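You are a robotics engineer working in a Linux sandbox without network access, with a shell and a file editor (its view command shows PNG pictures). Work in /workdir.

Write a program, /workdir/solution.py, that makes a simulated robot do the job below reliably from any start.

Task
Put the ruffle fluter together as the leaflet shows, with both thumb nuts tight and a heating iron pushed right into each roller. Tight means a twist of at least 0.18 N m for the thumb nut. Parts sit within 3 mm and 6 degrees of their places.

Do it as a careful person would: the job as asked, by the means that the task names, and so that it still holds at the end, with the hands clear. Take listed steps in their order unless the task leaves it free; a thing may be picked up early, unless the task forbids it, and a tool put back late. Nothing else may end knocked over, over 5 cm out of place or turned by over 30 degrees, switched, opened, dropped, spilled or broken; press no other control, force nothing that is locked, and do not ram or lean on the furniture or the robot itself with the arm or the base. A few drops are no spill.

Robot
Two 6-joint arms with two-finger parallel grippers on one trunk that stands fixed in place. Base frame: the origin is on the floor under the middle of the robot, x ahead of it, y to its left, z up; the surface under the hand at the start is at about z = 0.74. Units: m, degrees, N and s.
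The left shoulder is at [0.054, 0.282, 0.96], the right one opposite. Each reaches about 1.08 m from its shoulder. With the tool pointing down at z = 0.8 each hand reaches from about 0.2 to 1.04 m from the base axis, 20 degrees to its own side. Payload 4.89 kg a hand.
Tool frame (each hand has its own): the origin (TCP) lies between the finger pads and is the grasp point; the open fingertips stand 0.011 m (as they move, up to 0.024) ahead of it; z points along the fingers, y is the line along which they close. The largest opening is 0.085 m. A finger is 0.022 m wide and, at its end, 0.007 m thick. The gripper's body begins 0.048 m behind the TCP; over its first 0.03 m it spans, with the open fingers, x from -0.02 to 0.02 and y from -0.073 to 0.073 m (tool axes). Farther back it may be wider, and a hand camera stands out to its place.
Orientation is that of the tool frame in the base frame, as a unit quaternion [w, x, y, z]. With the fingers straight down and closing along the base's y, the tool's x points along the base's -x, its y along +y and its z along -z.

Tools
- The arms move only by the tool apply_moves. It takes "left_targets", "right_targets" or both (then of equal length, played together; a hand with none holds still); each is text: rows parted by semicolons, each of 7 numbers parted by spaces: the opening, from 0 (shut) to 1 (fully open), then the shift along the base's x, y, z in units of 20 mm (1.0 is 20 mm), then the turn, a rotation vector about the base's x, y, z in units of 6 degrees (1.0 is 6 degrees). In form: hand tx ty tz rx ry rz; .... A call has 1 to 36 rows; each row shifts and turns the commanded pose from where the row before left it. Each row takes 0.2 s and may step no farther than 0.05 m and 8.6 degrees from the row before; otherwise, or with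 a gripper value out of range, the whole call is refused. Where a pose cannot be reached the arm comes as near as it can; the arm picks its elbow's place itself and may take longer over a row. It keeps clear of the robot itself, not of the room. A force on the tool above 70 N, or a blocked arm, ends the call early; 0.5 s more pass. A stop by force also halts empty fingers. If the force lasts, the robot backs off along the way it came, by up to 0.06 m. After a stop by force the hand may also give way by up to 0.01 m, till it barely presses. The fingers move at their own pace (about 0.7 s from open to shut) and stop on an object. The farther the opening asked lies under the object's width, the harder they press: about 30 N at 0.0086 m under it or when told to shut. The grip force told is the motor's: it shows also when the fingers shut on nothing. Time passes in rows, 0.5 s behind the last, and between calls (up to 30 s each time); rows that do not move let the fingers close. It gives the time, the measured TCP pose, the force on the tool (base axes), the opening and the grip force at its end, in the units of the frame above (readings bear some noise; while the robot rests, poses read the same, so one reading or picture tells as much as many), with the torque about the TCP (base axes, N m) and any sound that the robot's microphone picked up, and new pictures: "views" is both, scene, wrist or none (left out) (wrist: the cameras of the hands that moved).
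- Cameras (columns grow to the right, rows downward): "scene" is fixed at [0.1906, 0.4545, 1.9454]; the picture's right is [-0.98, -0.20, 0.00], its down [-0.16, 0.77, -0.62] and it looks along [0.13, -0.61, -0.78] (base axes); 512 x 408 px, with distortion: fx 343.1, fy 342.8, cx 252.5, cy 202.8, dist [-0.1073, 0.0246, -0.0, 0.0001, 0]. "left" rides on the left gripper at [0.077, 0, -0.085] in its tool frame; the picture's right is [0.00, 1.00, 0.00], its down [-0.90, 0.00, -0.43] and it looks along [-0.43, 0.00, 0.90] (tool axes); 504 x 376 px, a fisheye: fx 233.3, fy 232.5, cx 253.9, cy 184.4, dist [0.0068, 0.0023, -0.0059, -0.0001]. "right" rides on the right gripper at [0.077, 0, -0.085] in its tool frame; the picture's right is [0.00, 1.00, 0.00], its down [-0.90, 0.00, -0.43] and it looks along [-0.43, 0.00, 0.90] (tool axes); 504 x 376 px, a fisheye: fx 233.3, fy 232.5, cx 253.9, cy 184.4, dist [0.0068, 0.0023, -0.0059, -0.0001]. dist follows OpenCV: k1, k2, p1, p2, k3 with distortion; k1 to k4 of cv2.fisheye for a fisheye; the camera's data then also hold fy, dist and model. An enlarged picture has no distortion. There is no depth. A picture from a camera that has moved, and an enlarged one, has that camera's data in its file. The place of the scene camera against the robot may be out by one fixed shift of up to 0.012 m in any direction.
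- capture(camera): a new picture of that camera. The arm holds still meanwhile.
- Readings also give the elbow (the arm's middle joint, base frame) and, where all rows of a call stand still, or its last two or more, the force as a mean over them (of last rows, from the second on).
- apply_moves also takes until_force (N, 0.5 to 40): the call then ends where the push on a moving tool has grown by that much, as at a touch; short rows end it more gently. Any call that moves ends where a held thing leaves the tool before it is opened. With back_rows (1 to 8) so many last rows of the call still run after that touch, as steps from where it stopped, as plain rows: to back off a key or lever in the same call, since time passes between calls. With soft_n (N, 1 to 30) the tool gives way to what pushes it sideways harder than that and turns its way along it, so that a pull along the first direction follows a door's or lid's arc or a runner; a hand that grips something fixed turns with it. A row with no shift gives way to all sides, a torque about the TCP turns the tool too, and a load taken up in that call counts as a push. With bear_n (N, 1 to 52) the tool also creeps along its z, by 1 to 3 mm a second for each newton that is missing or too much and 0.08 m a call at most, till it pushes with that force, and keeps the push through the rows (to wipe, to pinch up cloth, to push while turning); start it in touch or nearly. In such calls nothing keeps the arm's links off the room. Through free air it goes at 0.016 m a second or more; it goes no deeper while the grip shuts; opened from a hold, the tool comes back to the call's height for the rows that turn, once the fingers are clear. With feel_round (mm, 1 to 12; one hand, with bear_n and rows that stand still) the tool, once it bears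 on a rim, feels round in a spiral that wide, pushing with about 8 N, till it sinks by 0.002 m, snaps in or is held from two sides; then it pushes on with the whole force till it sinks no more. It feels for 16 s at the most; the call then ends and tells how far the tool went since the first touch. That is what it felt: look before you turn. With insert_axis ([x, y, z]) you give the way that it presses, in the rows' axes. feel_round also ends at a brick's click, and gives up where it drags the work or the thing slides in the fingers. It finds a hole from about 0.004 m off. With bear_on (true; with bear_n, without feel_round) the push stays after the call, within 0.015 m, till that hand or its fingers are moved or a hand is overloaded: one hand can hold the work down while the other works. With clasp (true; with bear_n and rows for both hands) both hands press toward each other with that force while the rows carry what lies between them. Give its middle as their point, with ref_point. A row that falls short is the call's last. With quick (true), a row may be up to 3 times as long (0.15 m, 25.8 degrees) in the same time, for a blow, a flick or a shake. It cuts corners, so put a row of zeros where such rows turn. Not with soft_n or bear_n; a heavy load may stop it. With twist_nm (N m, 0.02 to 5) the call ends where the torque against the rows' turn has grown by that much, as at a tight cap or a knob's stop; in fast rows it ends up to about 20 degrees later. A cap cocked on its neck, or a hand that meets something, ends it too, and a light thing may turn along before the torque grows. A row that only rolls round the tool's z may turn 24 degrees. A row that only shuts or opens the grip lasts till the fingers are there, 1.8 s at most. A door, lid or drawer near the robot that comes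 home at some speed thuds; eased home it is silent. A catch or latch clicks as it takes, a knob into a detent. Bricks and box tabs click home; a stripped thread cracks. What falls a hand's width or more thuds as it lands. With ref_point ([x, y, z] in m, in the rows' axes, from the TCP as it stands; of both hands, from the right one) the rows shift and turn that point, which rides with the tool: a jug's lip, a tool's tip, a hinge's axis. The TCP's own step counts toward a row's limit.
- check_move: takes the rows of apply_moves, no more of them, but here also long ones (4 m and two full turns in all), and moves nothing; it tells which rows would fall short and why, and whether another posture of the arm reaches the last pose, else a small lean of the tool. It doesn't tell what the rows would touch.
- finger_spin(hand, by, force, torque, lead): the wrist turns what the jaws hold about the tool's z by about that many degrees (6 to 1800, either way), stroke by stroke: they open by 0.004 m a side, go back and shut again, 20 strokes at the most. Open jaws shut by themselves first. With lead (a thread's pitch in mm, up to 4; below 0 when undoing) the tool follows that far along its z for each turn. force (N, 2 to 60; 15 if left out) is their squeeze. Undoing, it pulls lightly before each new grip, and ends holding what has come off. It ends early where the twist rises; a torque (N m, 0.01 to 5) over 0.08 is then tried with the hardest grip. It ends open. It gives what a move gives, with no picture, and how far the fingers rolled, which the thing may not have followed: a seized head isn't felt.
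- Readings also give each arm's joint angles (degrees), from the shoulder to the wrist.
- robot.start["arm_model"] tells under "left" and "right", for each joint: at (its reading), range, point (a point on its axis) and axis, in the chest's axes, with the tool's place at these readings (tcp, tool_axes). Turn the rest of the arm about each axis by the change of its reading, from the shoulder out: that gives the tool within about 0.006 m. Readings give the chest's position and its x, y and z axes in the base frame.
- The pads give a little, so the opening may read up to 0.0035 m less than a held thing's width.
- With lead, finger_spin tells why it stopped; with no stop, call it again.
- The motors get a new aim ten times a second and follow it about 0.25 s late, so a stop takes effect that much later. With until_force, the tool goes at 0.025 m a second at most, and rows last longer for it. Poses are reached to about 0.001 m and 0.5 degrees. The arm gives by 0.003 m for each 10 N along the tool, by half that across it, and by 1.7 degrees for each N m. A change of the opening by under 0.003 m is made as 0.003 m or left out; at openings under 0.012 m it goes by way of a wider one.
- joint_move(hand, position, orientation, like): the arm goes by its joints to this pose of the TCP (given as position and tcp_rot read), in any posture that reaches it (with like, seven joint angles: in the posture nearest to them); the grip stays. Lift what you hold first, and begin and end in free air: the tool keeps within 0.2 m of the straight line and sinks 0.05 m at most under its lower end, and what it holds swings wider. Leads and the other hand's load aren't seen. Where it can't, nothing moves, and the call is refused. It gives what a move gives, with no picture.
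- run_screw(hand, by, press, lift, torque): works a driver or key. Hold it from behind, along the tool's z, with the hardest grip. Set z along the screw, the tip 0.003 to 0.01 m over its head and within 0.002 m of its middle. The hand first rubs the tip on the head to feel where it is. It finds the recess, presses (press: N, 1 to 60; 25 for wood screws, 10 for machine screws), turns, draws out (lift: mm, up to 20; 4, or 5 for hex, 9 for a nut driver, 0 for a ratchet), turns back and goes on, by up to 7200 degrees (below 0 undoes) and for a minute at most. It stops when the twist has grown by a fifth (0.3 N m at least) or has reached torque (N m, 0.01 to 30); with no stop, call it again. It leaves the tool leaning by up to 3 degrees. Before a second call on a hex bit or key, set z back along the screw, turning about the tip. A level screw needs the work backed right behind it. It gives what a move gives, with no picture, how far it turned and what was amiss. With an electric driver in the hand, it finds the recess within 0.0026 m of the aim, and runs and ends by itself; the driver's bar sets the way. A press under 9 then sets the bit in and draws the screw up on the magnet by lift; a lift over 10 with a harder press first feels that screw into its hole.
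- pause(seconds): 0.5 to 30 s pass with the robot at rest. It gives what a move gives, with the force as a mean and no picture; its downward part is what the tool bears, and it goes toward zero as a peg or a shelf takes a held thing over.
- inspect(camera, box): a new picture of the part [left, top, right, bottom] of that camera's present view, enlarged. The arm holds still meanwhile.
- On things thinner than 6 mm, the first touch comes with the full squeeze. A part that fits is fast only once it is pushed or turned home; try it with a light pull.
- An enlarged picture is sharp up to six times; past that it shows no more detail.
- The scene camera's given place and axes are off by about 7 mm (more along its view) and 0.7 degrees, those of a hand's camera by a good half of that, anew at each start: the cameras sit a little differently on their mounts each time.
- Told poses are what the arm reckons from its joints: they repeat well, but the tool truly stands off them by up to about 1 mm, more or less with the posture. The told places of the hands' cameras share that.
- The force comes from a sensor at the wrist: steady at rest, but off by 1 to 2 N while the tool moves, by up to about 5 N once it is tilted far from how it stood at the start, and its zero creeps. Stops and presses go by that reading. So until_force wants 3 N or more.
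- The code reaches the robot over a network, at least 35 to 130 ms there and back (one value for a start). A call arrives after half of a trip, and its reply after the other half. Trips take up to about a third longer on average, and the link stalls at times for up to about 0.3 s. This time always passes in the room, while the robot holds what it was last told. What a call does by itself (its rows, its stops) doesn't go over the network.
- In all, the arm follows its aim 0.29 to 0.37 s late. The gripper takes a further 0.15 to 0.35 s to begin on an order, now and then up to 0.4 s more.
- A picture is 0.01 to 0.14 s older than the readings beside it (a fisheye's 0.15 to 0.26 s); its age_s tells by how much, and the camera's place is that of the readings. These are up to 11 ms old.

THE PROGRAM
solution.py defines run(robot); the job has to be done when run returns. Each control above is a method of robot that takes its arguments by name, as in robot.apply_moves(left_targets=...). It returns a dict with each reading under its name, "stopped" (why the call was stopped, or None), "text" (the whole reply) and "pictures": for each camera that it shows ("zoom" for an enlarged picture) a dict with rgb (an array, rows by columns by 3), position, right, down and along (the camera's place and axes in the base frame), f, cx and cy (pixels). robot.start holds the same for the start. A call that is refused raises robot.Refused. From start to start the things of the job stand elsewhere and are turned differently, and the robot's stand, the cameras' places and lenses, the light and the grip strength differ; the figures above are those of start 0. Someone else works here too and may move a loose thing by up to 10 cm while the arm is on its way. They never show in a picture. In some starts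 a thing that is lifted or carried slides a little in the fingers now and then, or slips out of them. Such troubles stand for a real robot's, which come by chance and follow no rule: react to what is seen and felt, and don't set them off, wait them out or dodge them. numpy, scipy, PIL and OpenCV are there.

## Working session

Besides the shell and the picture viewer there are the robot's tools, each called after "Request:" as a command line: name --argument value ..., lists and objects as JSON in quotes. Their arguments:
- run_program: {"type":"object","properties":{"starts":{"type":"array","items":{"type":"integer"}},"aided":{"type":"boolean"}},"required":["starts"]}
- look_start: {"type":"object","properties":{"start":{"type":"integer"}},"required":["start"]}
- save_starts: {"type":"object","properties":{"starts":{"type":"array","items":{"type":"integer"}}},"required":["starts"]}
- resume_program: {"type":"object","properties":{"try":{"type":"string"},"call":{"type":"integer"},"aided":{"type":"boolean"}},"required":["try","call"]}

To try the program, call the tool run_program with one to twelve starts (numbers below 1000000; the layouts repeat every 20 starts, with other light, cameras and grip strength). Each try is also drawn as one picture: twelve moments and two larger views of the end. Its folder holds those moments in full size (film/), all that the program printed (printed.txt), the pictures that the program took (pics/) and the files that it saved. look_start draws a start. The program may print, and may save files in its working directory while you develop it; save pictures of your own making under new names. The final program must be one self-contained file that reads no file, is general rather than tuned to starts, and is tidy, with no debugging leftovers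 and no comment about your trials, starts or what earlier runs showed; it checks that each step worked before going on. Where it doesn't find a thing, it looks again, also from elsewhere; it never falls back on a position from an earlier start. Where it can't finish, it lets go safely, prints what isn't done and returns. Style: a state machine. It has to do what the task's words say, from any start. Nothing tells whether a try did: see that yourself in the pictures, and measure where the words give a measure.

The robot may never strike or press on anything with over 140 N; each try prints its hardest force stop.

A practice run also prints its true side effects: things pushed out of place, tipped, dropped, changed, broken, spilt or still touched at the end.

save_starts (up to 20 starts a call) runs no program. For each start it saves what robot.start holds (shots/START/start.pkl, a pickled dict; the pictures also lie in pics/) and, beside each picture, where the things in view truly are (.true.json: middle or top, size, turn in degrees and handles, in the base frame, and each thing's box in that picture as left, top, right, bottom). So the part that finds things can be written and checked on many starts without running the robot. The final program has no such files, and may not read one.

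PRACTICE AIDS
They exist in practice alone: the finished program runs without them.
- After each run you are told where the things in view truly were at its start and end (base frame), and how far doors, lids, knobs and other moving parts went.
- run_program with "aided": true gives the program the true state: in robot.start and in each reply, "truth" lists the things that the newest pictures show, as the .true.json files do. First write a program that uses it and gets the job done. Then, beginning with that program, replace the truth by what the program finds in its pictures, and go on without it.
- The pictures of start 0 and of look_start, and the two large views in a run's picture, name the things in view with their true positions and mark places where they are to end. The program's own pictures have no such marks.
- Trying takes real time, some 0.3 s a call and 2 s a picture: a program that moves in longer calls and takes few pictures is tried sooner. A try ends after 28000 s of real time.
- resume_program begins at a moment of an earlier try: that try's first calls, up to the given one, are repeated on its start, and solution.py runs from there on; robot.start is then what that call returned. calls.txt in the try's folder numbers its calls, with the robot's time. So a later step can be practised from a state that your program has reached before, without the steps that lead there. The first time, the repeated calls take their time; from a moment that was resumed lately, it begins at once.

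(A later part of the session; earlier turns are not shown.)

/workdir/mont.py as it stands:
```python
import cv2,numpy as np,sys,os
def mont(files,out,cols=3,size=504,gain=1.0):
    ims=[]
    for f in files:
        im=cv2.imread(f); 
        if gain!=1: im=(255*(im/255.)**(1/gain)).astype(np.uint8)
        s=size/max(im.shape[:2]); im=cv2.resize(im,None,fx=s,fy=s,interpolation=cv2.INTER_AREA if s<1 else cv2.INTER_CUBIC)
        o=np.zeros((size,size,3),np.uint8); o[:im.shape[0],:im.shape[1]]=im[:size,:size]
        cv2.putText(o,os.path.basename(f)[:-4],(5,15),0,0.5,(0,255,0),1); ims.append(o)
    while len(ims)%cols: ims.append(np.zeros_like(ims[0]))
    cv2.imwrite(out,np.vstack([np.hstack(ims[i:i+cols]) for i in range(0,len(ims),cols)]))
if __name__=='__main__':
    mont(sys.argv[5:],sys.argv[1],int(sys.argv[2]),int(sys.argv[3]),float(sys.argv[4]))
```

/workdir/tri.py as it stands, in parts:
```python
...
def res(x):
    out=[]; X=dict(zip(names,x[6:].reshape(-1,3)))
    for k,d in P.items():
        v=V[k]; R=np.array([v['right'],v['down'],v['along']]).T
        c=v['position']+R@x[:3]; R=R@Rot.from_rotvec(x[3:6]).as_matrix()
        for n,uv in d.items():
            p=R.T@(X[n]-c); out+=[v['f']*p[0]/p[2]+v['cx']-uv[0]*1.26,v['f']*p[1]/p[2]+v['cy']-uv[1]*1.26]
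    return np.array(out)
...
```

Request:
run_program --starts '[0]' --aided true

```text
start 0: the program ran to its end; ended at 72 s after 59 calls; force stops 0; side effects: none; picture: runs/009_start0/film.png
truly, at the start (base frame, m): half bearing middle [0.43, 0.173, 0.748], turned 23.0 degrees; half bearing middle [0.412, 0.109, 0.748], turned -59.0 degrees; double bearing middle [0.665, 0.275, 0.755], turned -117.0 degrees; rubber buffer middle [0.517, -0.163, 0.747], turned -135.0 degrees; half bearing middle [0.796, 0.023, 0.748], turned 28.0 degrees; half bearing middle [0.491, 0.123, 0.748], turned -82.0 degrees; double bearing middle [0.58, 0.199, 0.755], turned 52.0 degrees; rubber buffer middle [0.571, 0.104, 0.747], turned 99.0 degrees; crank roller middle [0.464, -0.265, 0.755], turned 154.0 degrees; plain roller middle [0.686, -0.317, 0.784], turned -95.0 degrees; heating iron middle [0.74, -0.307, 0.774], turned -95.0 degrees; heating iron middle [0.785, -0.311, 0.774], turned -95.0 degrees; fluter yoke middle [0.67, 0.086, 0.753], turned -121.0 degrees; feed block middle [0.469, 0.003, 0.767], turned 94.0 degrees; thumb nut middle [0.732, -0.039, 0.748], turned -93.0 degrees; thumb nut middle [0.591, -0.176, 0.748], turned 46.0 degrees
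truly, at the end (base frame, m): half bearing middle [0.43, 0.173, 0.748], turned 23.0 degrees; half bearing middle [0.412, 0.109, 0.748], turned -59.0 degrees; double bearing middle [0.665, 0.275, 0.755], turned -117.0 degrees; rubber buffer middle [0.517, -0.163, 0.747], turned -135.0 degrees; half bearing middle [0.796, 0.023, 0.748], turned 28.0 degrees; half bearing middle [0.491, 0.123, 0.748], turned -82.0 degrees; double bearing middle [0.58, 0.199, 0.755], turned 52.0 degrees; rubber buffer middle [0.571, 0.104, 0.747], turned 99.0 degrees; crank roller middle [0.464, -0.265, 0.755], turned 154.0 degrees; plain roller middle [0.686, -0.317, 0.784], turned -95.0 degrees; heating iron middle [0.74, -0.307, 0.774], turned -95.0 degrees; heating iron middle [0.785, -0.311, 0.774], turned -95.0 degrees; fluter yoke middle [0.67, 0.086, 0.753], turned -121.0 degrees; feed block middle [0.469, 0.003, 0.767], turned 94.0 degrees; thumb nut middle [0.732, -0.039, 0.748], turned -93.0 degrees; thumb nut middle [0.591, -0.176, 0.748], turned 46.0 degrees
0.0, 105.1]
right -> [ 0.4416 -0.0696  0.9173] [0.4407, -0.0699, 0.9181] None [37.0, 10.5, 0.0, 132.0, 171.9, 110.2, 31.6]
right -> [ 0.4416 -0.0696  1.    ] [0.4412, -0.0697, 1.0011] None [37.0, 0.5, 0.0, 126.4, 156.2, 110.2, 31.7]
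right -> [ 0.5127 -0.1276  1.    ] [0.513, -0.1277, 1.0005] None [24.7, 1.7, 0.0, 126.0, 160.3, 103.7, 20.6]
right -> [ 0.5127 -0.1276  0.9378] [0.512, -0.1276, 0.9381] None [24.8, 9.0, 0.0, 130.3, 172.0, 103.9, 20.7]
right -> [ 0.5127 -0.1276  1.    ] [0.5121, -0.1276, 0.9998] None [24.8, 1.7, 0.0, 126.1, 160.4, 103.9, 20.7]
right -> [ 0.6011 -0.216   1.    ] [0.6013, -0.2164, 1.0001] None [-7.4, 10.3, 0.0, 105.6, 110.8, 55.3, -98.9]
right -> [ 0.6011 -0.216   0.9378] [0.6017, -0.2163, 0.9383] None [-7.4, 14.8, 0.0, 110.3, 120.0, 55.3, -98.9]
right -> [ 0.6011 -0.216   1.    ] [0.601, -0.2161, 0.9999] None [-7.4, 10.2, 0.0, 105.7, 110.9, 55.4, -98.7]
right -> [0.6007 0.0768 1.    ] [0.6013, 0.0756, 1.0009] None [40.3, 53.1, 0.0, 33.1, 62.1, 115.9, 136.0]
right -> [0.6007 0.0768 0.9378] [0.6014, 0.0752, 0.9382] None [40.2, 53.5, 0.0, 41.6, 70.8, 115.9, 136.0]
right -> [0.6007 0.0768 1.    ] [0.6015, 0.0757, 1.0002] None [40.2, 53.2, 0.0, 33.1, 62.1, 115.8, 135.9]
right -> [ 0.6333 -0.1276  1.    ] [0.6328, -0.1286, 1.0007] None [12.8, 34.9, 0.0, 62.0, 72.3, 84.5, 11.6]
right -> [ 0.6333 -0.1276  0.9304] [0.6335, -0.1283, 0.9305] None [12.8, 37.1, 0.0, 68.9, 81.5, 84.5, 11.8]
right -> [ 0.6333 -0.1276  1.05  ] [0.6332, -0.1285, 1.051] None [12.8, 34.3, 0.0, 55.6, 65.7, 84.5, 11.8]
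right -> [ 0.5  -0.45  1.05] [0.4999, -0.4507, 1.0502] None [-21.7, -8.3, 0.0, 111.3, 102.9, 89.9, -21.4]
left -> [ 0.5517 -0.0696  0.9537] [0.5513, -0.0703, 0.9528] None [33.8, 30.0, 0.0, 79.8, 109.7, 90.0, 33.9]
left -> [0.5517 0.0304 0.9537] [0.552, 0.0303, 0.9522] None [26.0, 21.5, 0.0, 92.8, 114.3, 89.8, 26.1]
left -> [ 0.5517 -0.1696  0.9537] [0.5518, -0.1706, 0.9527] None [40.2, 40.4, 0.0, 62.6, 102.9, 90.1, 40.3]
left -> [ 0.4871 -0.0696  1.0891] [0.4873, -0.0699, 1.0884] None [37.0, 20.0, 0.0, 74.3, 94.4, 89.9, 37.1]
left -> [ 0.6517 -0.0696  0.9737] [0.6523, -0.07, 0.9727] None [29.5, 39.8, 0.0, 60.7, 100.4, 89.9, 29.6]
left -> [ 0.5841 -0.1083  0.9537] [0.5845, -0.1092, 0.9535] None [34.8, 36.7, 0.0, 68.9, 105.8, 89.8, 114.8]
left -> [ 0.5841 -0.031   0.9537] [0.5846, -0.0311, 0.9537] None [29.5, 29.7, 0.0, 80.3, 109.9, 89.8, -50.8]
left -> [ 0.4416 -0.0696  0.9173] [0.4417, -0.0692, 0.9175] None [49.4, 22.5, 0.0, 112.9, 160.1, 115.7, 43.5]
```

```bash
cd /workdir && D=runs/009_start0; python3 mont.py v/m.png 3 504 1.5 $D/top[013]_0.png $D/seat[013]_0.png
```

```text
(no output)
```

View /workdir/v/m.png

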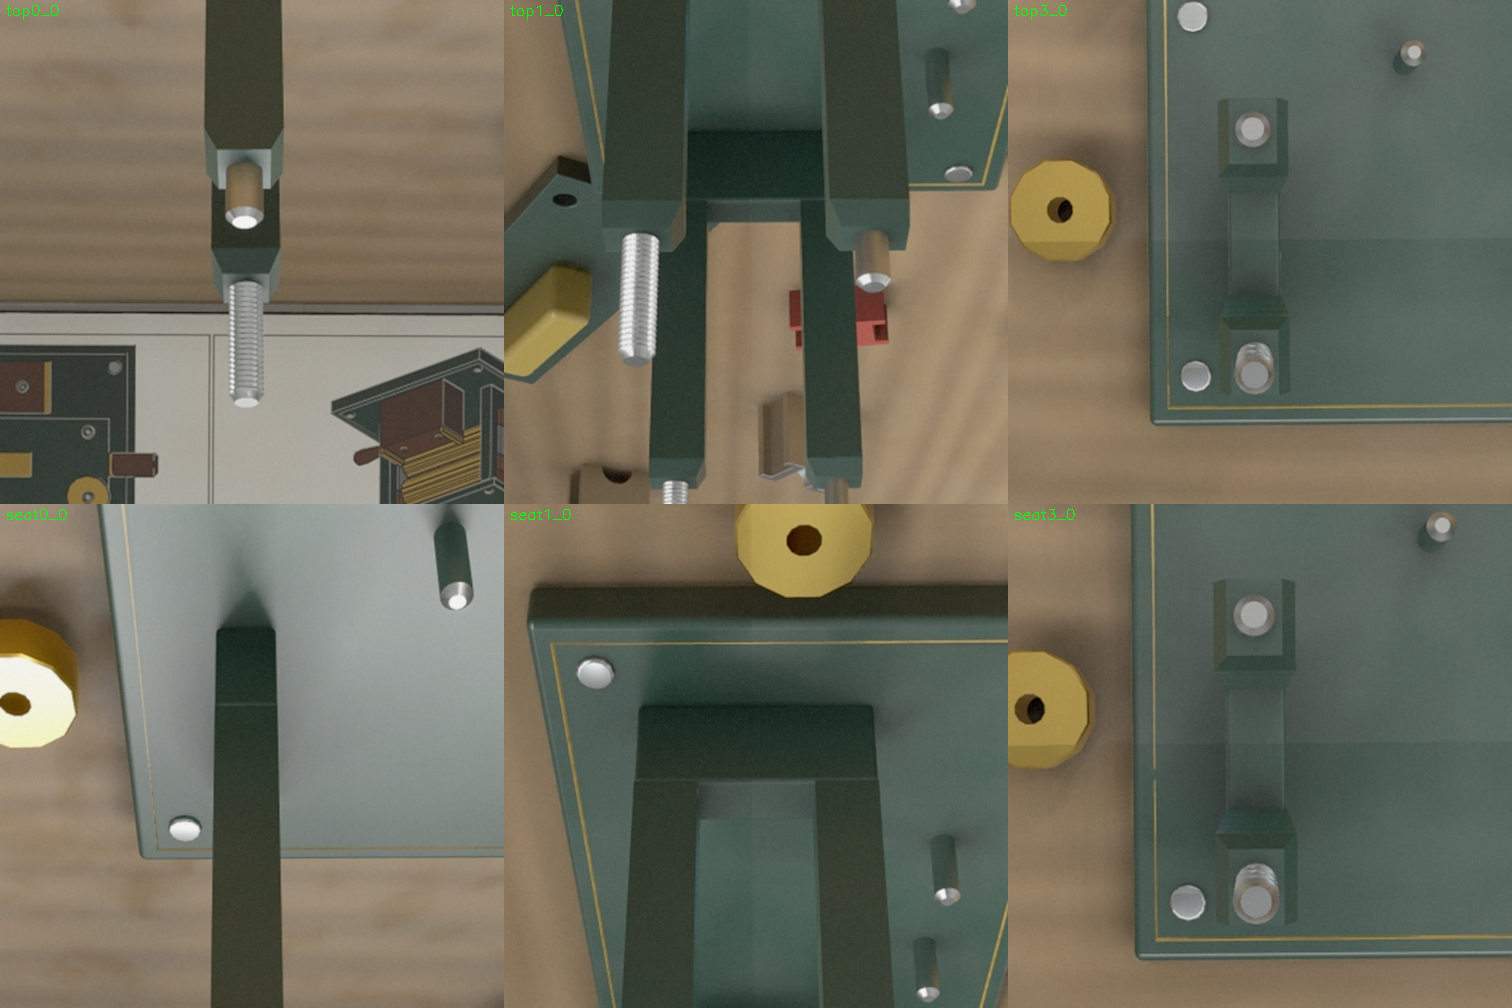

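```bash
mkdir -p /workdir/src && cd /workdir && cat > src/a_geom.py <<'E'
import enum
import itertools
from dataclasses import dataclass, field

import cv2
import numpy as np
from scipy.spatial import ConvexHull
from scipy.spatial.transform import Rotation

MM = 1e-3
X, Y, Z = np.eye(3)


# ---------------------------------------------------------------- poses (4 x 4 matrices, metres)

def unit(v):
    v = np.asarray(v, float)
    return v / np.maximum(np.linalg.norm(v, axis=-1, keepdims=True), 1e-12)


def make_pose(axes=np.eye(3), place=(0, 0, 0)):
    pose = np.eye(4)
    pose[:3, :3], pose[:3, 3] = axes, place
    return pose


def shift(x=0.0, y=0.0, z=0.0):
    return make_pose(place=(x, y, z))


def turn(axis, degrees):
    return make_pose(Rotation.from_rotvec(np.radians(degrees) * unit(axis)).as_matrix())


def twist(v):
    """The pose for a shift v[:3] and a rotation vector v[3:]."""
    return make_pose(cv2.Rodrigues(np.array(v[3:6], float))[0], v[:3])


def untwist(pose):
    return np.r_[pose[:3, 3], Rotation.from_matrix(pose[:3, :3]).as_rotvec()]


def inverse(pose):
    return make_pose(pose[:3, :3].T, -pose[:3, :3].T @ pose[:3, 3])


def carry(pose, points):
    return np.asarray(points) @ pose[:3, :3].T + pose[:3, 3]


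def moved(pose, by):
    return shift(*by) @ pose


def at_height(pose, z):
    return moved(pose, (0, 0, z - pose[2, 3]))


def squared_up(axes):
    u, _, vt = np.linalg.svd(axes)
    return u @ vt


def gap(a, b):
    """Distance (m) and angle (degrees) between two poses."""
    v = untwist(inverse(a) @ b)
    return np.linalg.norm(v[:3]), np.degrees(np.linalg.norm(v[3:]))


def angle_between(a, b):
    return np.degrees(np.arccos(np.clip(unit(a) @ unit(b), -1, 1)))


def heading(v):
    return np.degrees(np.arctan2(v[1], v[0]))


def between(a, b, share):
    """The pose that lies that share of the straight way from a to b."""
    spin = Rotation.from_matrix(b[:3, :3] @ a[:3, :3].T).as_rotvec()
    return make_pose(Rotation.from_rotvec(spin * share).as_matrix() @ a[:3, :3],
                     a[:3, 3] + share * (b[:3, 3] - a[:3, 3]))


E
cat > src/b_shape.py <<'E'
# ---------------------------------------------------------------- shapes

class Shape:
    """A rigid thing: convex solids, which hide and obstruct, and the edges that pictures show.

    It is built from figures in millimetres and answers in metres."""

    FACES = 14

    def __init__(self, spacing):
        self.spacing = spacing
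        self.solids, self.corners, self.rods = [], [], []
        self.points, self.tangents, self.lines = [], [], []

    def solid(self, corners):
        corners = np.array(corners, float) * MM
        planes = np.unique(np.round(ConvexHull(corners).equations, 7), axis=0)
        self.solids.append(planes[np.arange(self.FACES) % len(planes)])
        self.corners.append(corners)

    def block(self, xs, ys, zs):
        self.solid(list(itertools.product(xs, ys, zs)))

    def edge(self, a, b, line=False):
        """A straight edge, or a thin painted line."""
        a, b = np.array(a, float), np.array(b, float)
        n = max(1, int(np.linalg.norm(b - a) / self.spacing + 0.37))
        self.points += list((a + np.outer((np.arange(n) + 0.5) / n, b - a)) * MM)
        self.tangents += [unit(b - a)] * n
        self.lines += [line] * n

    def path(self, points, closed=False, line=False):
        points = list(points) + [points[0]] * closed
        for a, b in zip(points, points[1:]):
            self.edge(a, b, line)

    def arc(self, centre, u, v, radius, degrees=360):
        n = max(degrees // 30, int(radius * np.radians(degrees) / self.spacing + 0.37))
        for a in np.radians((np.arange(n) + 0.5) / n * degrees):
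            self.points.append((centre + radius * (np.cos(a) * u + np.sin(a) * v)) * MM)
            self.tangents.append(np.cos(a) * v - np.sin(a) * u)
            self.lines.append(False)

    def box(self, xs, ys, zs):
        self.block(xs, ys, zs)
        ring = [(xs[0], ys[0]), (xs[1], ys[0]), (xs[1], ys[1]), (xs[0], ys[1])]
        for z in zs:
            self.path([(*p, z) for p in ring], closed=True)
        for p in ring:
            self.edge((*p, zs[0]), (*p, zs[1]))

    def rod(self, a, b, radius, end_radius=None, rims=(True, True)):
        """A cylinder or cone from a to b."""
        a, b = np.array(a, float), np.array(b, float)
        radii = radius, end_radius or radius
        u = unit(np.cross(b - a, Y))
        v = np.cross(unit(b - a), u)
        ring = [np.cos(t) * u + np.sin(t) * v for t in np.arange(12) * np.pi / 6]
        self.solid([c + r * d for c, r in zip((a, b), radii) for d in ring])
        share = np.arange(0.5, max(1, int(np.linalg.norm(b - a) / self.spacing + 0.37)))
        share /= len(share)
        self.rods += [np.r_[(a + s * (b - a)) * MM, unit(b - a), np.interp(s, (0, 1), radii) * MM]
                      for s in share]
        for centre, r, shown in zip((a, b), radii, rims):
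            if shown:
                self.arc(centre, u, v, r)

    def finish(self):
        self.solids = np.array(self.solids)
        self.points, self.tangents = np.array(self.points), np.array(self.tangents)
        self.lines, self.rods = np.array(self.lines), np.reshape(self.rods, (-1, 7))
        self.hull = np.vstack(self.corners)
        self.middle = (self.hull.min(0) + self.hull.max(0)) / 2
        self.radius = np.linalg.norm(self.hull - self.middle, axis=1).max()
        return self

    def hides(self, points, eye, skin=0.25 * MM):
        """Which points lie behind a solid for an eye at that place."""
        normals, offsets = self.solids[..., :3], self.solids[..., 3] + skin
        outside = np.tensordot(points, normals, (1, 2)) + offsets
        rate = (normals @ eye + offsets) - outside
        rate[np.abs(rate) < 1e-12] = 1e-12
        crossing = -outside / rate
        enter = np.where(rate < 0, crossing, 0).max(2)
        leave = np.where(rate > 0, crossing, 1).min(2)
        return (enter < leave).any(1)

    def distance(self, points):
        """A lower bound of each point's distance from the solids, negative inside."""
        return (np.tensordot(points, self.solids[..., :3], (1, 2)) + self.solids[..., 3]).max(2).min(1)

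    def outline(self, eye):
        """The edge points, their directions and their kind, as an eye at that place sees them."""
        centres, axes, radii = self.rods[:, :3], self.rods[:, 3:6], self.rods[:, 6:]
        side = unit(np.cross(axes, eye - centres)) * radii
        points = np.vstack([self.points, centres + side, centres - side])
        tangents = np.vstack([self.tangents, axes, axes])
        lines = np.r_[self.lines, np.zeros(2 * len(axes), bool)]
        across = np.linalg.norm(np.cross(tangents, unit(points - eye)), axis=1) > 0.3
        seen = across & ~self.hides(points, eye)
        return points[seen], tangents[seen], lines[seen]


E
cat > src/d_view.py <<'E'
# ---------------------------------------------------------------- pictures

class View:
    """An enlarged picture and its camera. `mount` corrects the camera's told pose."""

    def __init__(self, picture, mount):
        axes = squared_up(np.array([picture[k] for k in ("right", "down", "along")], float).T)
        self.told = make_pose(axes, picture["position"])
        self.pose = self.told @ mount
        self.f, self.centre = picture["f"], np.array([picture["cx"], picture["cy"]])
        self.rgb = np.asarray(picture["rgb"], np.float32)
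        self.size = np.array(self.rgb.shape[1::-1])
        self.tone = cv2.GaussianBlur(np.log(self.rgb + 25), (0, 0), 0.7)
        self.hiders = []
        self._responses = {}

    @property
    def eye(self):
        return self.pose[:3, 3]

    def pixels(self, in_camera):
        return self.centre + self.f * in_camera[..., :2] / np.maximum(in_camera[..., 2:], 1e-3)

    def project(self, points):
        return self.pixels(carry(inverse(self.pose), points))

    def on_level(self, pixels, z):
        """Where the rays through these pixels meet the level z."""
        flat = (np.asarray(pixels, float) - self.centre) / self.f
        rays = np.concatenate([flat, np.ones_like(flat[..., :1])], -1) @ self.pose[:3, :3].T
        return self.eye + rays * (z - self.eye[2]) / np.minimum(rays[..., 2:], -1e-3)

    def scale(self, point):
        """Pixels for each metre at that point."""
        return self.f / max(carry(inverse(self.pose), point)[2], 0.01)

    def inside(self, pixels, margin=3):
        return ((pixels >= margin) & (pixels < self.size - 1 - margin)).all(-1)

    def sample(self, image, pixels):
        grid = np.asarray(pixels, np.float32).reshape(len(pixels), -1, 2)
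        values = cv2.remap(image, grid, None, cv2.INTER_LINEAR, borderMode=cv2.BORDER_REPLICATE)
        return values.reshape(*np.shape(pixels)[:-1], -1)

    def hidden(self, points):
        covered = np.zeros(len(points), bool)
        for shape, pose in self.hiders:
            back = inverse(pose)
            local, eye = carry(back, points), carry(back, self.eye)
            off = np.linalg.norm(np.cross(unit(local - eye), shape.middle - eye), axis=1)
            near = ~covered & (off < shape.radius)
            if near.any():
                covered[near] = shape.hides(local[near], eye)
        return covered

    def edges(self, shape, pose, margin=3):
        """The shape's edge points that this picture shows: (points, pixels, normals, lines)."""
        points, tangents, lines = shape.outline(carry(inverse(pose), self.eye))
        world = carry(pose, points)
        pixels = self.project(world)
        along = unit(self.project(carry(pose, points + 0.1 * MM * tangents)) - pixels)
        keep = self.inside(pixels, margin)
        keep[keep] = ~self.hidden(world[keep])
        return points[keep], pixels[keep], (along[:, ::-1] * (1, -1))[keep], lines[keep]

    def responses(self, spread):
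        """For each of eight directions, how clearly an edge of that direction runs near each pixel."""
        if spread not in self._responses:
            gx, gy = (cv2.Sobel(self.tone, cv2.CV_32F, *d, scale=1 / 8) for d in ((1, 0), (0, 1)))
            xx, yy, xy = (cv2.GaussianBlur((a * b).sum(2), (0, 0), 0.8)
                          for a, b in ((gx, gx), (gy, gy), (gx, gy)))
            strength = np.sqrt(np.hypot(xx - yy, 2 * xy))
            direction = np.arctan2(2 * xy, xx - yy) / 2
            clear = np.clip((strength - 1.5 * np.median(strength)) / 0.035, 0, 1)
            disc = cv2.getStructuringElement(cv2.MORPH_ELLIPSE, (2 * spread + 1,) * 2)
            maps = [clear * np.cos(direction - k * np.pi / 8) ** 12 for k in range(8)]
            self._responses[spread] = np.array([cv2.dilate(m.astype(np.float32), disc) for m in maps])
        return self._responses[spread]


def direction_bins(normals):
    return np.round(np.arctan2(normals[:, 1], normals[:, 0]) / (np.pi / 8)).astype(int) % 8


@dataclass
class Matches:
    """Edge points of a shape and the lines in a picture on which they were found."""
    view: View
    points: np.ndarray
    normals: np.ndarray
    offsets: np.ndarray
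    weights: np.ndarray

    def errors(self, pose, camera):
        pixels = self.view.pixels(carry(inverse(camera) @ pose, self.points))
        return (pixels * self.normals).sum(1) - self.offsets


def match_edges(view, shape, pose, reach):
    """Looks across each edge, up to `reach` pixels either way, for the best step in colour."""
    points, pixels, normals, lines = view.edges(shape, pose)
    if not len(points):
        return Matches(view, points, normals, np.zeros(0), np.zeros(0))
    steps = np.arange(-np.ceil(reach) - 3, np.ceil(reach) + 3.1, 0.5)
    along = normals[:, ::-1] * (1, -1)
    grid = (pixels[:, None, None] + steps[:, None, None] * normals[:, None, None]
            + np.array([-2, -1, 0, 1, 2])[:, None] * along[:, None, None])
    profile = view.sample(view.tone, grid).mean(2)
    step = np.linalg.norm(profile[:, 5:-3] - profile[:, 3:-5], axis=2)
    yellow = profile[..., 0] - profile[..., 2]
    ridge = np.maximum(yellow[:, 4:-4] - (yellow[:, :-8] + yellow[:, 8:]) / 2, 0) / 2
    strength, steps = np.where(lines[:, None], ridge, step), steps[4:-4]
    before, here, after = strength[:, :-2], strength[:, 1:-1], strength[:, 2:]
    merit = np.sqrt(np.minimum(here, 0.12)) * np.exp(-0.5 * (steps[1:-1] / (0.7 * reach)) ** 2)
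    merit = np.where((here >= before) & (here > after), merit, 0)
    rows, best = np.arange(len(points)), merit.argmax(1)
    before, here, after = before[rows, best], here[rows, best], after[rows, best]
    found = steps[1:-1][best] + 0.25 * (before - after) / np.minimum(before - 2 * here + after, -1e-6)
    weights = np.clip((here - 0.008) / 0.03, 0, 1) * (merit[rows, best] > 0)
    found = np.where(weights > 0, found, 0)
    return Matches(view, points, normals, (pixels * normals).sum(1) + found, weights)


def robust_step(errors_of, values, weights, scale, pull):
    """One Gauss-Newton step on the weighted errors; `pull` holds each value near zero."""
    errors = errors_of(values)
    jacobian = np.array([(errors_of(values + d) - errors) / 1e-6 for d in np.eye(len(values)) * 1e-6]).T
    change = np.zeros(len(values))
    for _ in range(4):
        w = weights / (1 + ((errors + jacobian @ change) / scale) ** 2) ** 2
        normal = jacobian.T @ (jacobian * w[:, None]) + np.diag(pull ** 2)
        change = -np.linalg.solve(normal, jacobian.T @ (w * errors) + pull ** 2 * values)
    return values + change


def support(views, shape, pose):
    """The share of the shape's visible edges that the pictures bear out, and how many there are."""
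    good = count = 0
    for view in views:
        m = match_edges(view, shape, pose, 2)
        good += (m.weights * (np.abs(m.errors(pose, view.pose)) < 1.2)).sum()
        count += len(m.weights)
    return good / max(count, 1), count


def refine(views, shape, place, leeway, reach=2.5 * MM):
    """Fits the pose place(values) to the pictures; each value is known to about its `leeway`."""
    values = np.zeros(len(leeway))
    for share in (1, 1, 0.6, 0.35, 0.2, 0.1, 0.1):
        pose = place(values)
        reaches = [max(2.0, share * reach * v.scale(carry(pose, shape.middle))) for v in views]
        found = [match_edges(v, shape, pose, r) for v, r in zip(views, reaches)]

        def errors_of(trial):
            trial_pose = place(trial)
            return np.concatenate([m.errors(trial_pose, m.view.pose) for m in found])

        scale = np.concatenate([np.full(len(m.weights), 0.45 * r) for m, r in zip(found, reaches)])
        weights = np.concatenate([m.weights for m in found])
        values = robust_step(errors_of, values, weights, scale, 2 / np.asarray(leeway))
    return place(values)


def sweep(view, shape, pose, radius, spread=1, about=None):
    """Slides the shape's outline over the picture. Gives its scores and the shifts in pixels."""
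    _, pixels, normals, lines = view.edges(shape, pose, margin=-radius)
    stride = 2 * spread
    offsets = np.arange(-(radius // stride), radius // stride + 1) * stride
    shifts = np.stack(np.meshgrid(offsets, offsets), -1).reshape(-1, 2)
    every = max(1, len(pixels) // 160)
    pixels, bins = np.round(pixels[::every]).astype(int), direction_bins(normals[::every])
    if len(pixels) < 12:
        return np.zeros(len(shifts)), shifts
    width, height = view.size
    columns = np.clip(pixels[:, :1] + offsets, 0, width - 1)
    rows = np.clip(pixels[:, 1:] + offsets, 0, height - 1) + bins[:, None] * height
    scores = view.responses(spread).ravel().take(rows[:, :, None] * width + columns[:, None, :])
    return scores.mean(0).ravel(), shifts


E
cat > models_dev.py <<'E'
exec(open('/workdir/src/a_geom.py').read()); exec(open('/workdir/src/b_shape.py').read()); exec(open('/workdir/src/d_view.py').read())
import pickle
FR=dict(fx=58,px=6,yi=12.5,yo=25.5,seat=26,ch=103,top=108,cx=2,cy=2.5,sy=19,sr=3,pin=117,stud=130,plate=10,
        plx=82,ply0=-66,ply1=42,glx=79,gly0=-63,gly1=39,scx=73,scy0=-57,scy1=33,scr=3.5,scz=11,fpx=20,fpy=-45,fpr=2.5,fpz=30,cham=1.2)
def frame(d,sp=3):
    g=type('o',(),d); s=Shape(sp)
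    s.block((-g.plx,g.plx),(g.ply0,g.ply1),(0,g.plate-0.5))
    ring=lambda x,y0,y1,z:[(-x,y0,z),(x,y0,z),(x,y1,z),(-x,y1,z)]
    s.path(ring(g.plx-.3,g.ply0+.3,g.ply1-.3,g.plate-.5),True)
    s.path(ring(g.glx,g.gly0,g.gly1,g.plate),True,line=True)
    for sx in(-1,1):
        for y in(g.scy0,g.scy1): s.arc(np.array([sx*g.scx,y,g.scz]),X,Y,g.scr)
        c=sx*g.fx
        s.block((c-g.px,c+g.px),(-g.yo,g.yo),(g.plate,g.seat))
        s.path([(c-g.px,-g.yo,g.plate),(c+g.px,-g.yo,g.plate),(c+g.px,g.yo,g.plate),(c-g.px,g.yo,g.plate)],True)
        s.path([(c-g.px,-g.yi,g.seat),(c+g.px,-g.yi,g.seat),(c+g.px,g.yi,g.seat),(c-g.px,g.yi,g.seat)],True)
        for sy,tip in((-1,g.pin),(1,g.stud)):
            q=lambda a,b,z:[(c-a,sy*b,z),(c+a,sy*b,z),(c+a,sy*g.yo,z),(c-a,sy*g.yo,z)]
            foot,neck,head=q(g.px,g.yi,g.seat),q(g.px,g.yi,g.ch),q(g.px-g.cx,g.yi+g.cy,g.top)
            s.solid(foot+neck+head)
            s.path([neck[3],neck[0],neck[1],neck[2]]); s.path(head,True)
            for k in range(4): s.path([foot[k] if k<2 else (*foot[k][:2],g.plate),neck[k],head[k]])
            s.rod((c,sy*g.sy,g.top),(c,sy*g.sy,tip-g.cham),g.sr,rims=(False,True))
            s.arc(np.array([c,sy*g.sy,tip]),X,Y,g.sr-g.cham)
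        s.rod((sx*g.fpx,g.fpy,g.plate),(sx*g.fpx,g.fpy,g.fpz-g.cham),g.fpr,rims=(False,True))
        s.arc(np.array([sx*g.fpx,g.fpy,g.fpz]),X,Y,g.fpr-g.cham)
    return s.finish()
def load(f,mount=np.eye(4)):
    pic,rd,h=pickle.load(open(f,'rb')); v=View(pic,mount); v.hand=h; v.name=f; return v
def draw(view,items,scale=1,gain=1.4):
    im=(255*(view.rgb[:,:,::-1]/255.)**(1/gain)).astype(np.uint8).copy()
    im=cv2.resize(im,None,fx=scale,fy=scale,interpolation=cv2.INTER_CUBIC)
    for shape,pose in items:
        m=match_edges(view,shape,pose,2); e=m.errors(pose,view.pose)
        for p,ok in zip(view.project(carry(pose,m.points)),(np.abs(e)<1.2)&(m.weights>0.3)):
            cv2.circle(im,tuple(np.round(((p+.5)*scale-.5)*16).astype(int)),14,(0,255,0) if ok else (0,0,255),-1,cv2.LINE_AA,4)
    return im
def grid(ims,cols):
    h=max(i.shape[0] for i in ims); w=max(i.shape[1] for i in ims)
    ims=[cv2.copyMakeBorder(i,0,h-i.shape[0],0,w-i.shape[1],cv2.BORDER_CONSTANT) for i in ims]
    while len(ims)%cols: ims.append(np.zeros_like(ims[0]))
    return np.vstack([np.hstack(ims[i:i+cols]) for i in range(0,len(ims),cols)])
E
cat > fit_frame.py <<'E'
from models_dev import *
import glob
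views=[load(f) for f in sorted(glob.glob('runs/009_start0/*.pkl'))]
F0=shift(0.6009,-0.0696,0.74)@turn(Z,-89.8)
S=frame(FR)
# per-view shift search, then a free per-view fit
for v in views:
    sc,sh=sweep(v,S,F0,40,2); b=sh[sc.argmax()]
    d=carry(inverse(v.pose),carry(F0,S.middle))[2]
    P=moved(F0,v.pose[:3,:3]@np.r_[b*d/v.f,0])
    P1=refine([v],S,lambda x:P@twist(x),[3e-3]*3+[0.01]*3)
    v.F=P1
    print(v.name[-12:],b,round(sc.max(),2),np.round(support([v],S,P1)[0],2),np.round(untwist(inverse(F0)@P1)*[1e3,1e3,1e3,57,57,57],1))
cv2.imwrite('v/m.png',grid([draw(v,[(S,v.F)]) for v in [views[i] for i in (0,5,7,24,25,21)]],3))
pickle.dump([v.F for v in views],open('v/F.pkl','wb'))
E
python3 fit_frame.py; python3 - <<'E'
import sys; sys.path.insert(0,'/workdir')
from models_dev import *
for s in range(0,20,4):
    d=pickle.load(open(f'/workdir/shots/{s}/start.pkl','rb'))
    for h in('left','right'):
        a=d['arm_model'][h]; p=d['pictures'][h]
        q=d[h+'_tcp_rot']; R=Rotation.from_quat([*q[1:],q[0]]).as_matrix()
        C=np.array([p['right'],p['down'],p['along']]).T
        print(s,h,np.round(R.T@(p['position']-d[h+'_position'])*1e3,1),np.round(R.T@C[:,2],4))
E
```

```text
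/cal00_0.pkl [ 0 -4] 0.92 0.7 [-0.7 -0.6 -2.7 -0.2 -0.2  0. ]
/cal01_0.pkl [4 0] 0.86 0.69 [-0.1  0.9 -2.9 -0.1 -0.3 -0.2]
/cal02_0.pkl [-8 -4] 0.87 0.66 [ 3.6 -0.5 -2.5 -0.1 -0.2  0.4]
/cal03_0.pkl [ 0 -8] 0.94 0.7 [-0.7 -3.  -2.8 -0.3  0.1  0.1]
/cal04_0.pkl [-4  4] 0.89 0.66 [1.6 2.  3.2 0.1 0.5 0.2]
/cal05_0.pkl [0 0] 0.9 0.63 [-1.9  0.2 -3.5 -0.1  0.1  0.4]
/cal06_0.pkl [-4  0] 0.85 0.53 [ 0.8 -2.3  0.2  0.  -0.2  0. ]
/cal07_0.pkl [0 0] 0.86 0.73 [ 0.3  1.9 -1.9  0.4 -0.1  0.1]
/cal08_0.pkl [ 4 -8] 0.89 0.69 [-1.7 -1.4 -2.3  0.3 -0.1 -0.2]
/cal09_0.pkl [ 8 -8] 0.82 0.69 [-2.9 -1.8 -2.7  0.3  0.  -0.4]
/cal10_0.pkl [ 0 -4] 0.86 0.65 [-1.4 -1.4 -2.2  0.3  0.4  0.1]
/cal11_0.pkl [ 8 -8] 0.87 0.67 [-4.1 -2.  -0.9  0.3  0.1 -0.2]
/cal12_0.pkl [ 4 -4] 0.93 0.6 [-2.3 -1.1 -2.3  0.2  0.1 -0. ]
/cal13_0.pkl [ 4 -4] 0.87 0.57 [-0.1 -2.4 -1.2 -0.   0.2 -0.1]
/cal14_0.pkl [ 0 -8] 0.87 0.58 [-1.4 -0.6 -2.9 -0.  -0.5 -0.2]
/cal15_0.pkl [ 4 -4] 0.8 0.71 [-2.7  0.1 -3.   0.4  0.3 -0.1]
/pins0_0.pkl [-8 -4] 0.62 0.56 [ 2.2 -1.  -0.8 -0.   0.2  0.1]
/pins1_0.pkl [-4  0] 0.67 0.58 [-1.   1.4  0.2  0.2 -0.3 -0.1]
/pins2_0.pkl [-12   0] 0.61 0.6 [ 0.2 -1.8 -0.5 -0.4  0.3 -0. ]
/pins3_0.pkl [-8 -8] 0.59 0.53 [ 2.2 -0.4  2.6 -0.1  0.3  0.1]
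/seat0_0.pkl [-8  0] 0.75 0.48 [ 1.8 -2.7  3.1  0.5 -0.7 -0. ]
/seat1_0.pkl [-4  0] 0.65 0.56 [-2.7  1.1 -1.8  0.1  0.5  0. ]
/seat2_0.pkl [-8 -8] 0.66 0.5 [ 0.8 -1.6 -2.9  0.3  0.4  0.1]
/seat3_0.pkl [-4 -4] 0.73 0.48 [ 1.6 -1.3 -3.1 -0.3 -0.3  0.2]
0/top0_0.pkl [ -4 -12] 0.95 0.76 [ 1.   0.9 -3.1 -0.3 -0.1 -0. ]
0/top1_0.pkl [-4 -4] 0.71 0.49 [-4.3  1.5 -3.   0.5 -0.   0. ]
0/top2_0.pkl [-4 -8] 0.69 0.51 [ 3.4 -1.1 -4.1 -0.   0.4 -0.1]
0/top3_0.pkl [-8  0] 0.73 0.52 [ 1.8  0.3  1.6  0.1 -0.4  0.2]
0 left [ 77.    0.6 -85.6] [-0.4292  0.0011  0.9032]
0 right [ 76.3   0.4 -84.5] [-0.4292  0.0023  0.9033]
4 left [ 77.4  -0.2 -85.4] [-0.4313 -0.0011  0.9022]
4 right [ 77.6   0.1 -84.3] [-0.4309 -0.0023  0.9024]
8 left [ 77.3   0.4 -85.8] [-0.4316 -0.001   0.9021]
8 right [ 76.7   0.8 -84.6] [-0.4313  0.      0.9022]
12 left [ 77.5   0.2 -85.8] [-4.303e-01  2.000e-04  9.027e-01]
12 right [ 77.1   0.6 -84.4] [-4.303e-01 -3.000e-04  9.027e-01]
16 left [ 77.1   0.4 -85.7] [-4.308e-01  1.000e-04  9.024e-01]
16 right [ 77.1   0.6 -84.1] [-0.4309  0.      0.9024]
```

View /workdir/v/m.png

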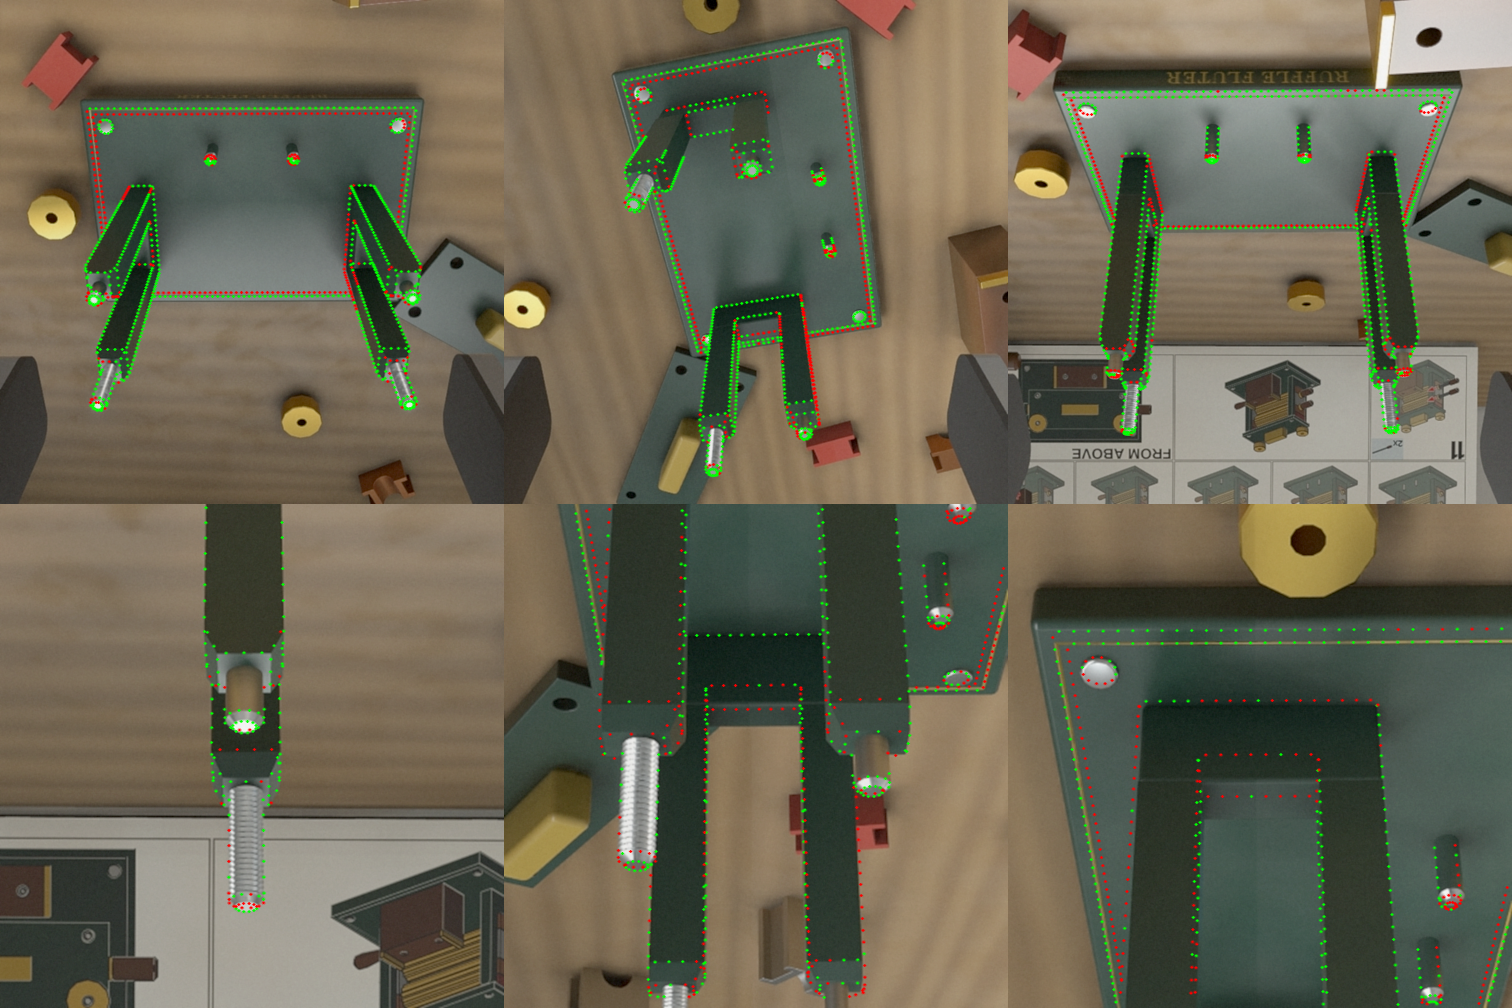

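```bash
cd /workdir && cat > fit_frame2.py <<'E'
from models_dev import *
import glob
from scipy.optimize import least_squares
views=[load(f) for f in sorted(glob.glob('runs/009_start0/*.pkl'))]
Fs=pickle.load(open('v/F.pkl','rb'))
d=dict(FR); d.update(plx=84,ply0=-68,ply1=44,glx=80.5,gly0=-64.5,gly1=40.5,seat=31,scx=74.5,scy0=-58.5,scy1=34,fpy=-46,fx=59,sy=19.3,yo=26,yi=12.7)
keys=[k for k in d]
F0=shift(0.6009,-0.0696,0.74)@turn(Z,-89.8)
def frame_all(d):
    S=frame(d); return S
def outl(S,eye):
    c,a,r=S.rods[:,:3],S.rods[:,3:6],S.rods[:,6:]; side=unit(np.cross(a,eye-c))*r
    return np.vstack([S.points,c+side,c-side])
mount={'left':np.zeros(6),'right':np.zeros(6)}; fp=np.zeros(6); dev=np.zeros((len(views),6))
rel=[inverse(v.told)@F for v,F in zip(views,Fs)]  # frame in camera
for it,reach in enumerate([3,3,2,2,1.2,1.2,0.7,0.5,0.4,0.4]):
    S=frame(d); dS=[]
    for k in keys:
        e=dict(d); e[k]+=1e-4; dS.append(frame(e))
    rows=[];rs=[];ws=[];sc=[]
    nk=len(keys); N=nk+18+6*len(views)
    for i,v in enumerate(views):
        F=F0@twist(fp); cam=v.told@twist(mount[v.hand])@twist(dev[i])
        v.pose=cam if it else F@inverse(rel[i])
        r=max(2,reach*1e-3*v.scale(F[:3,3]))
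        m=match_edges(v,S,F,r); eye=carry(inverse(F),v.eye)
        A=outl(S,eye); idx=np.array([np.argmin(np.abs(A-p).sum(1)) for p in m.points])
        e0=m.errors(F,cam); J=np.zeros((len(e0),N)); P=m.points
        for j,s in enumerate(dS):
            B=outl(s,eye)
            if len(B)!=len(A): continue
            m.points=B[idx]; J[:,j]=(m.errors(F,cam)-e0)/1e-4
        m.points=P; o=nk+(0 if v.hand=='left' else 6)
        for j,dd in enumerate(np.eye(6)*1e-6):
            J[:,o+j]=(m.errors(F,v.told@twist(mount[v.hand]+dd)@twist(dev[i]))-e0)/1e-6
            J[:,nk+12+j]=(m.errors(F0@twist(fp+dd),cam)-e0)/1e-6
            J[:,nk+18+6*i+j]=J[:,o+j]
        rows.append(J);rs.append(e0);ws.append(m.weights);sc.append(np.full(len(e0),0.45*r if it else 30))
    J=np.vstack(rows);e=np.concatenate(rs);w0=np.concatenate(ws);sc=np.concatenate(sc)
    x=np.r_[np.zeros(nk),mount['left'],mount['right'],fp,dev.ravel()]
    pull=2/np.r_[np.full(nk,3.),[4e-3]*3,[.01]*3,[4e-3]*3,[.01]*3,[.02,.02,1e-5,1e-5,1e-5,.05],np.tile([4e-4]*3+[1e-3]*3,len(views))]
    ch=np.zeros(N)
    for _ in range(5):
        w=w0/(1+((e+J@ch)/sc)**2)**2
        ch=-np.linalg.solve(J.T@(J*w[:,None])+np.diag(pull**2),J.T@(w*e)+pull**2*x)
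    x+=ch
    for k,c in zip(keys,ch): d[k]+=c
    mount={'left':x[nk:nk+6],'right':x[nk+6:nk+12]}; fp=x[nk+12:nk+18]; dev=x[nk+18:].reshape(-1,6)
u=np.array([1e3]*3+[57.3]*3)
print({k:round(float(v),2) for k,v in d.items()}); print({h:np.round(m*u,2) for h,m in mount.items()},np.round(fp*u,2)); print(np.round(dev.std(0)*u,2))
print(np.round(dev[:16]*u,2))
S=frame(d);F=F0@twist(fp)
for i,v in enumerate(views): v.pose=v.told@twist(mount[v.hand])@twist(dev[i])
print([round(float(support([v],S,F)[0]),2) for v in views])
cv2.imwrite('v/m.png',grid([draw(v,[(S,F)]) for v in [views[i] for i in (0,5,7,24,25,21)]],3))
pickle.dump((mount,F),open('v/mount0.pkl','wb'))
for v in views[:16:2]:
    pic,rd,h=pickle.load(open(v.name,'rb')); q=rd[h+'_tcp_rot']; R=Rotation.from_quat([*q[1:],q[0]]).as_matrix()
    print(h,np.round(R.T@(pic['position']-rd[h+'_position'])*1e3,1),np.round(R.T@pic['along'],4))
E
python3 fit_frame2.py
```

```text
{'fx': 58.6, 'px': 5.96, 'yi': 12.13, 'yo': 25.21, 'seat': 32.17, 'ch': 103.85, 'top': 107.93, 'cx': 1.86, 'cy': 1.93, 'sy': 19.16, 'sr': 3.06, 'pin': 117.21, 'stud': 130.26, 'plate': 10.34, 'plx': 85.89, 'ply0': -70.41, 'ply1': 45.79, 'glx': 80.85, 'gly0': -65.7, 'gly1': 41.44, 'scx': 73.8, 'scy0': -57.55, 'scy1': 33.46, 'scr': 3.74, 'scz': 11.38, 'fpx': 20.23, 'fpy': -45.48, 'fpr': 2.9, 'fpz': 28.46, 'cham': 1.24}
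{'left': array([-0.53,  2.62, -4.03,  0.09, -0.19, -0.11]), 'right': array([ 0.99, -1.43, -5.2 , -0.45,  0.03,  0.27])} [-0.71 -0.62  0.    0.    0.   -0.15]
[0.38 0.29 0.27 0.04 0.05 0.04]
[[-0.88  0.22  0.34 -0.01 -0.11 -0.03]
 [ 0.19 -0.27 -0.28  0.04 -0.02 -0.02]
 [ 1.46 -0.18  0.35  0.02  0.15  0.06]
 [-0.45  0.48 -0.06 -0.09 -0.07 -0.  ]
 [ 0.29 -0.25 -0.7   0.08  0.02  0.03]
 [ 0.09  0.08  0.48 -0.01 -0.02  0.12]
 [ 0.39 -0.22  0.21 -0.01  0.09 -0.14]
 [-0.01 -0.58 -0.42  0.1  -0.04  0.  ]
 [ 0.11 -0.06  0.    0.02  0.04  0.04]
 [ 0.03  0.14  0.2  -0.02 -0.01 -0.03]
 [ 0.14  0.01 -0.16  0.    0.03  0.01]
 [-0.6   0.03  0.2  -0.01 -0.11 -0.02]
 [-0.04  0.24 -0.15  0.01  0.01  0.01]
 [-0.03 -0.26  0.17  0.02 -0.01  0.03]
 [ 0.42  0.27  0.29 -0.05  0.07  0.  ]
 [-0.04 -0.35 -0.59  0.01 -0.03 -0.05]]
[0.95, 0.94, 0.93, 0.94, 0.88, 0.94, 0.89, 0.87, 0.93, 0.92, 0.91, 0.93, 0.9, 0.95, 0.9, 0.86, 0.89, 0.85, 0.84, 0.84, 0.97, 0.86, 0.88, 0.87, 0.77, 0.78, 0.78, 0.9]
right [ 76.2   0.5 -84.6] [-0.43    0.0028  0.9029]
right [ 76.1   0.4 -84.7] [-0.4302  0.0018  0.9027]
right [ 76.3   0.4 -84.3] [-0.4314  0.0018  0.9022]
right [ 77.2   0.9 -84.5] [-4.285e-01  8.000e-04  9.036e-01]
left [ 77.    0.5 -85.3] [-4.307e-01  3.000e-04  9.025e-01]
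left [ 76.9   0.4 -85.1] [-4.306e-01  4.000e-04  9.026e-01]
left [ 77.1   0.6 -85.2] [-0.4313  0.0014  0.9022]
left [ 77.2   0.2 -85.2] [-4.295e-01  4.000e-04  9.031e-01]
```

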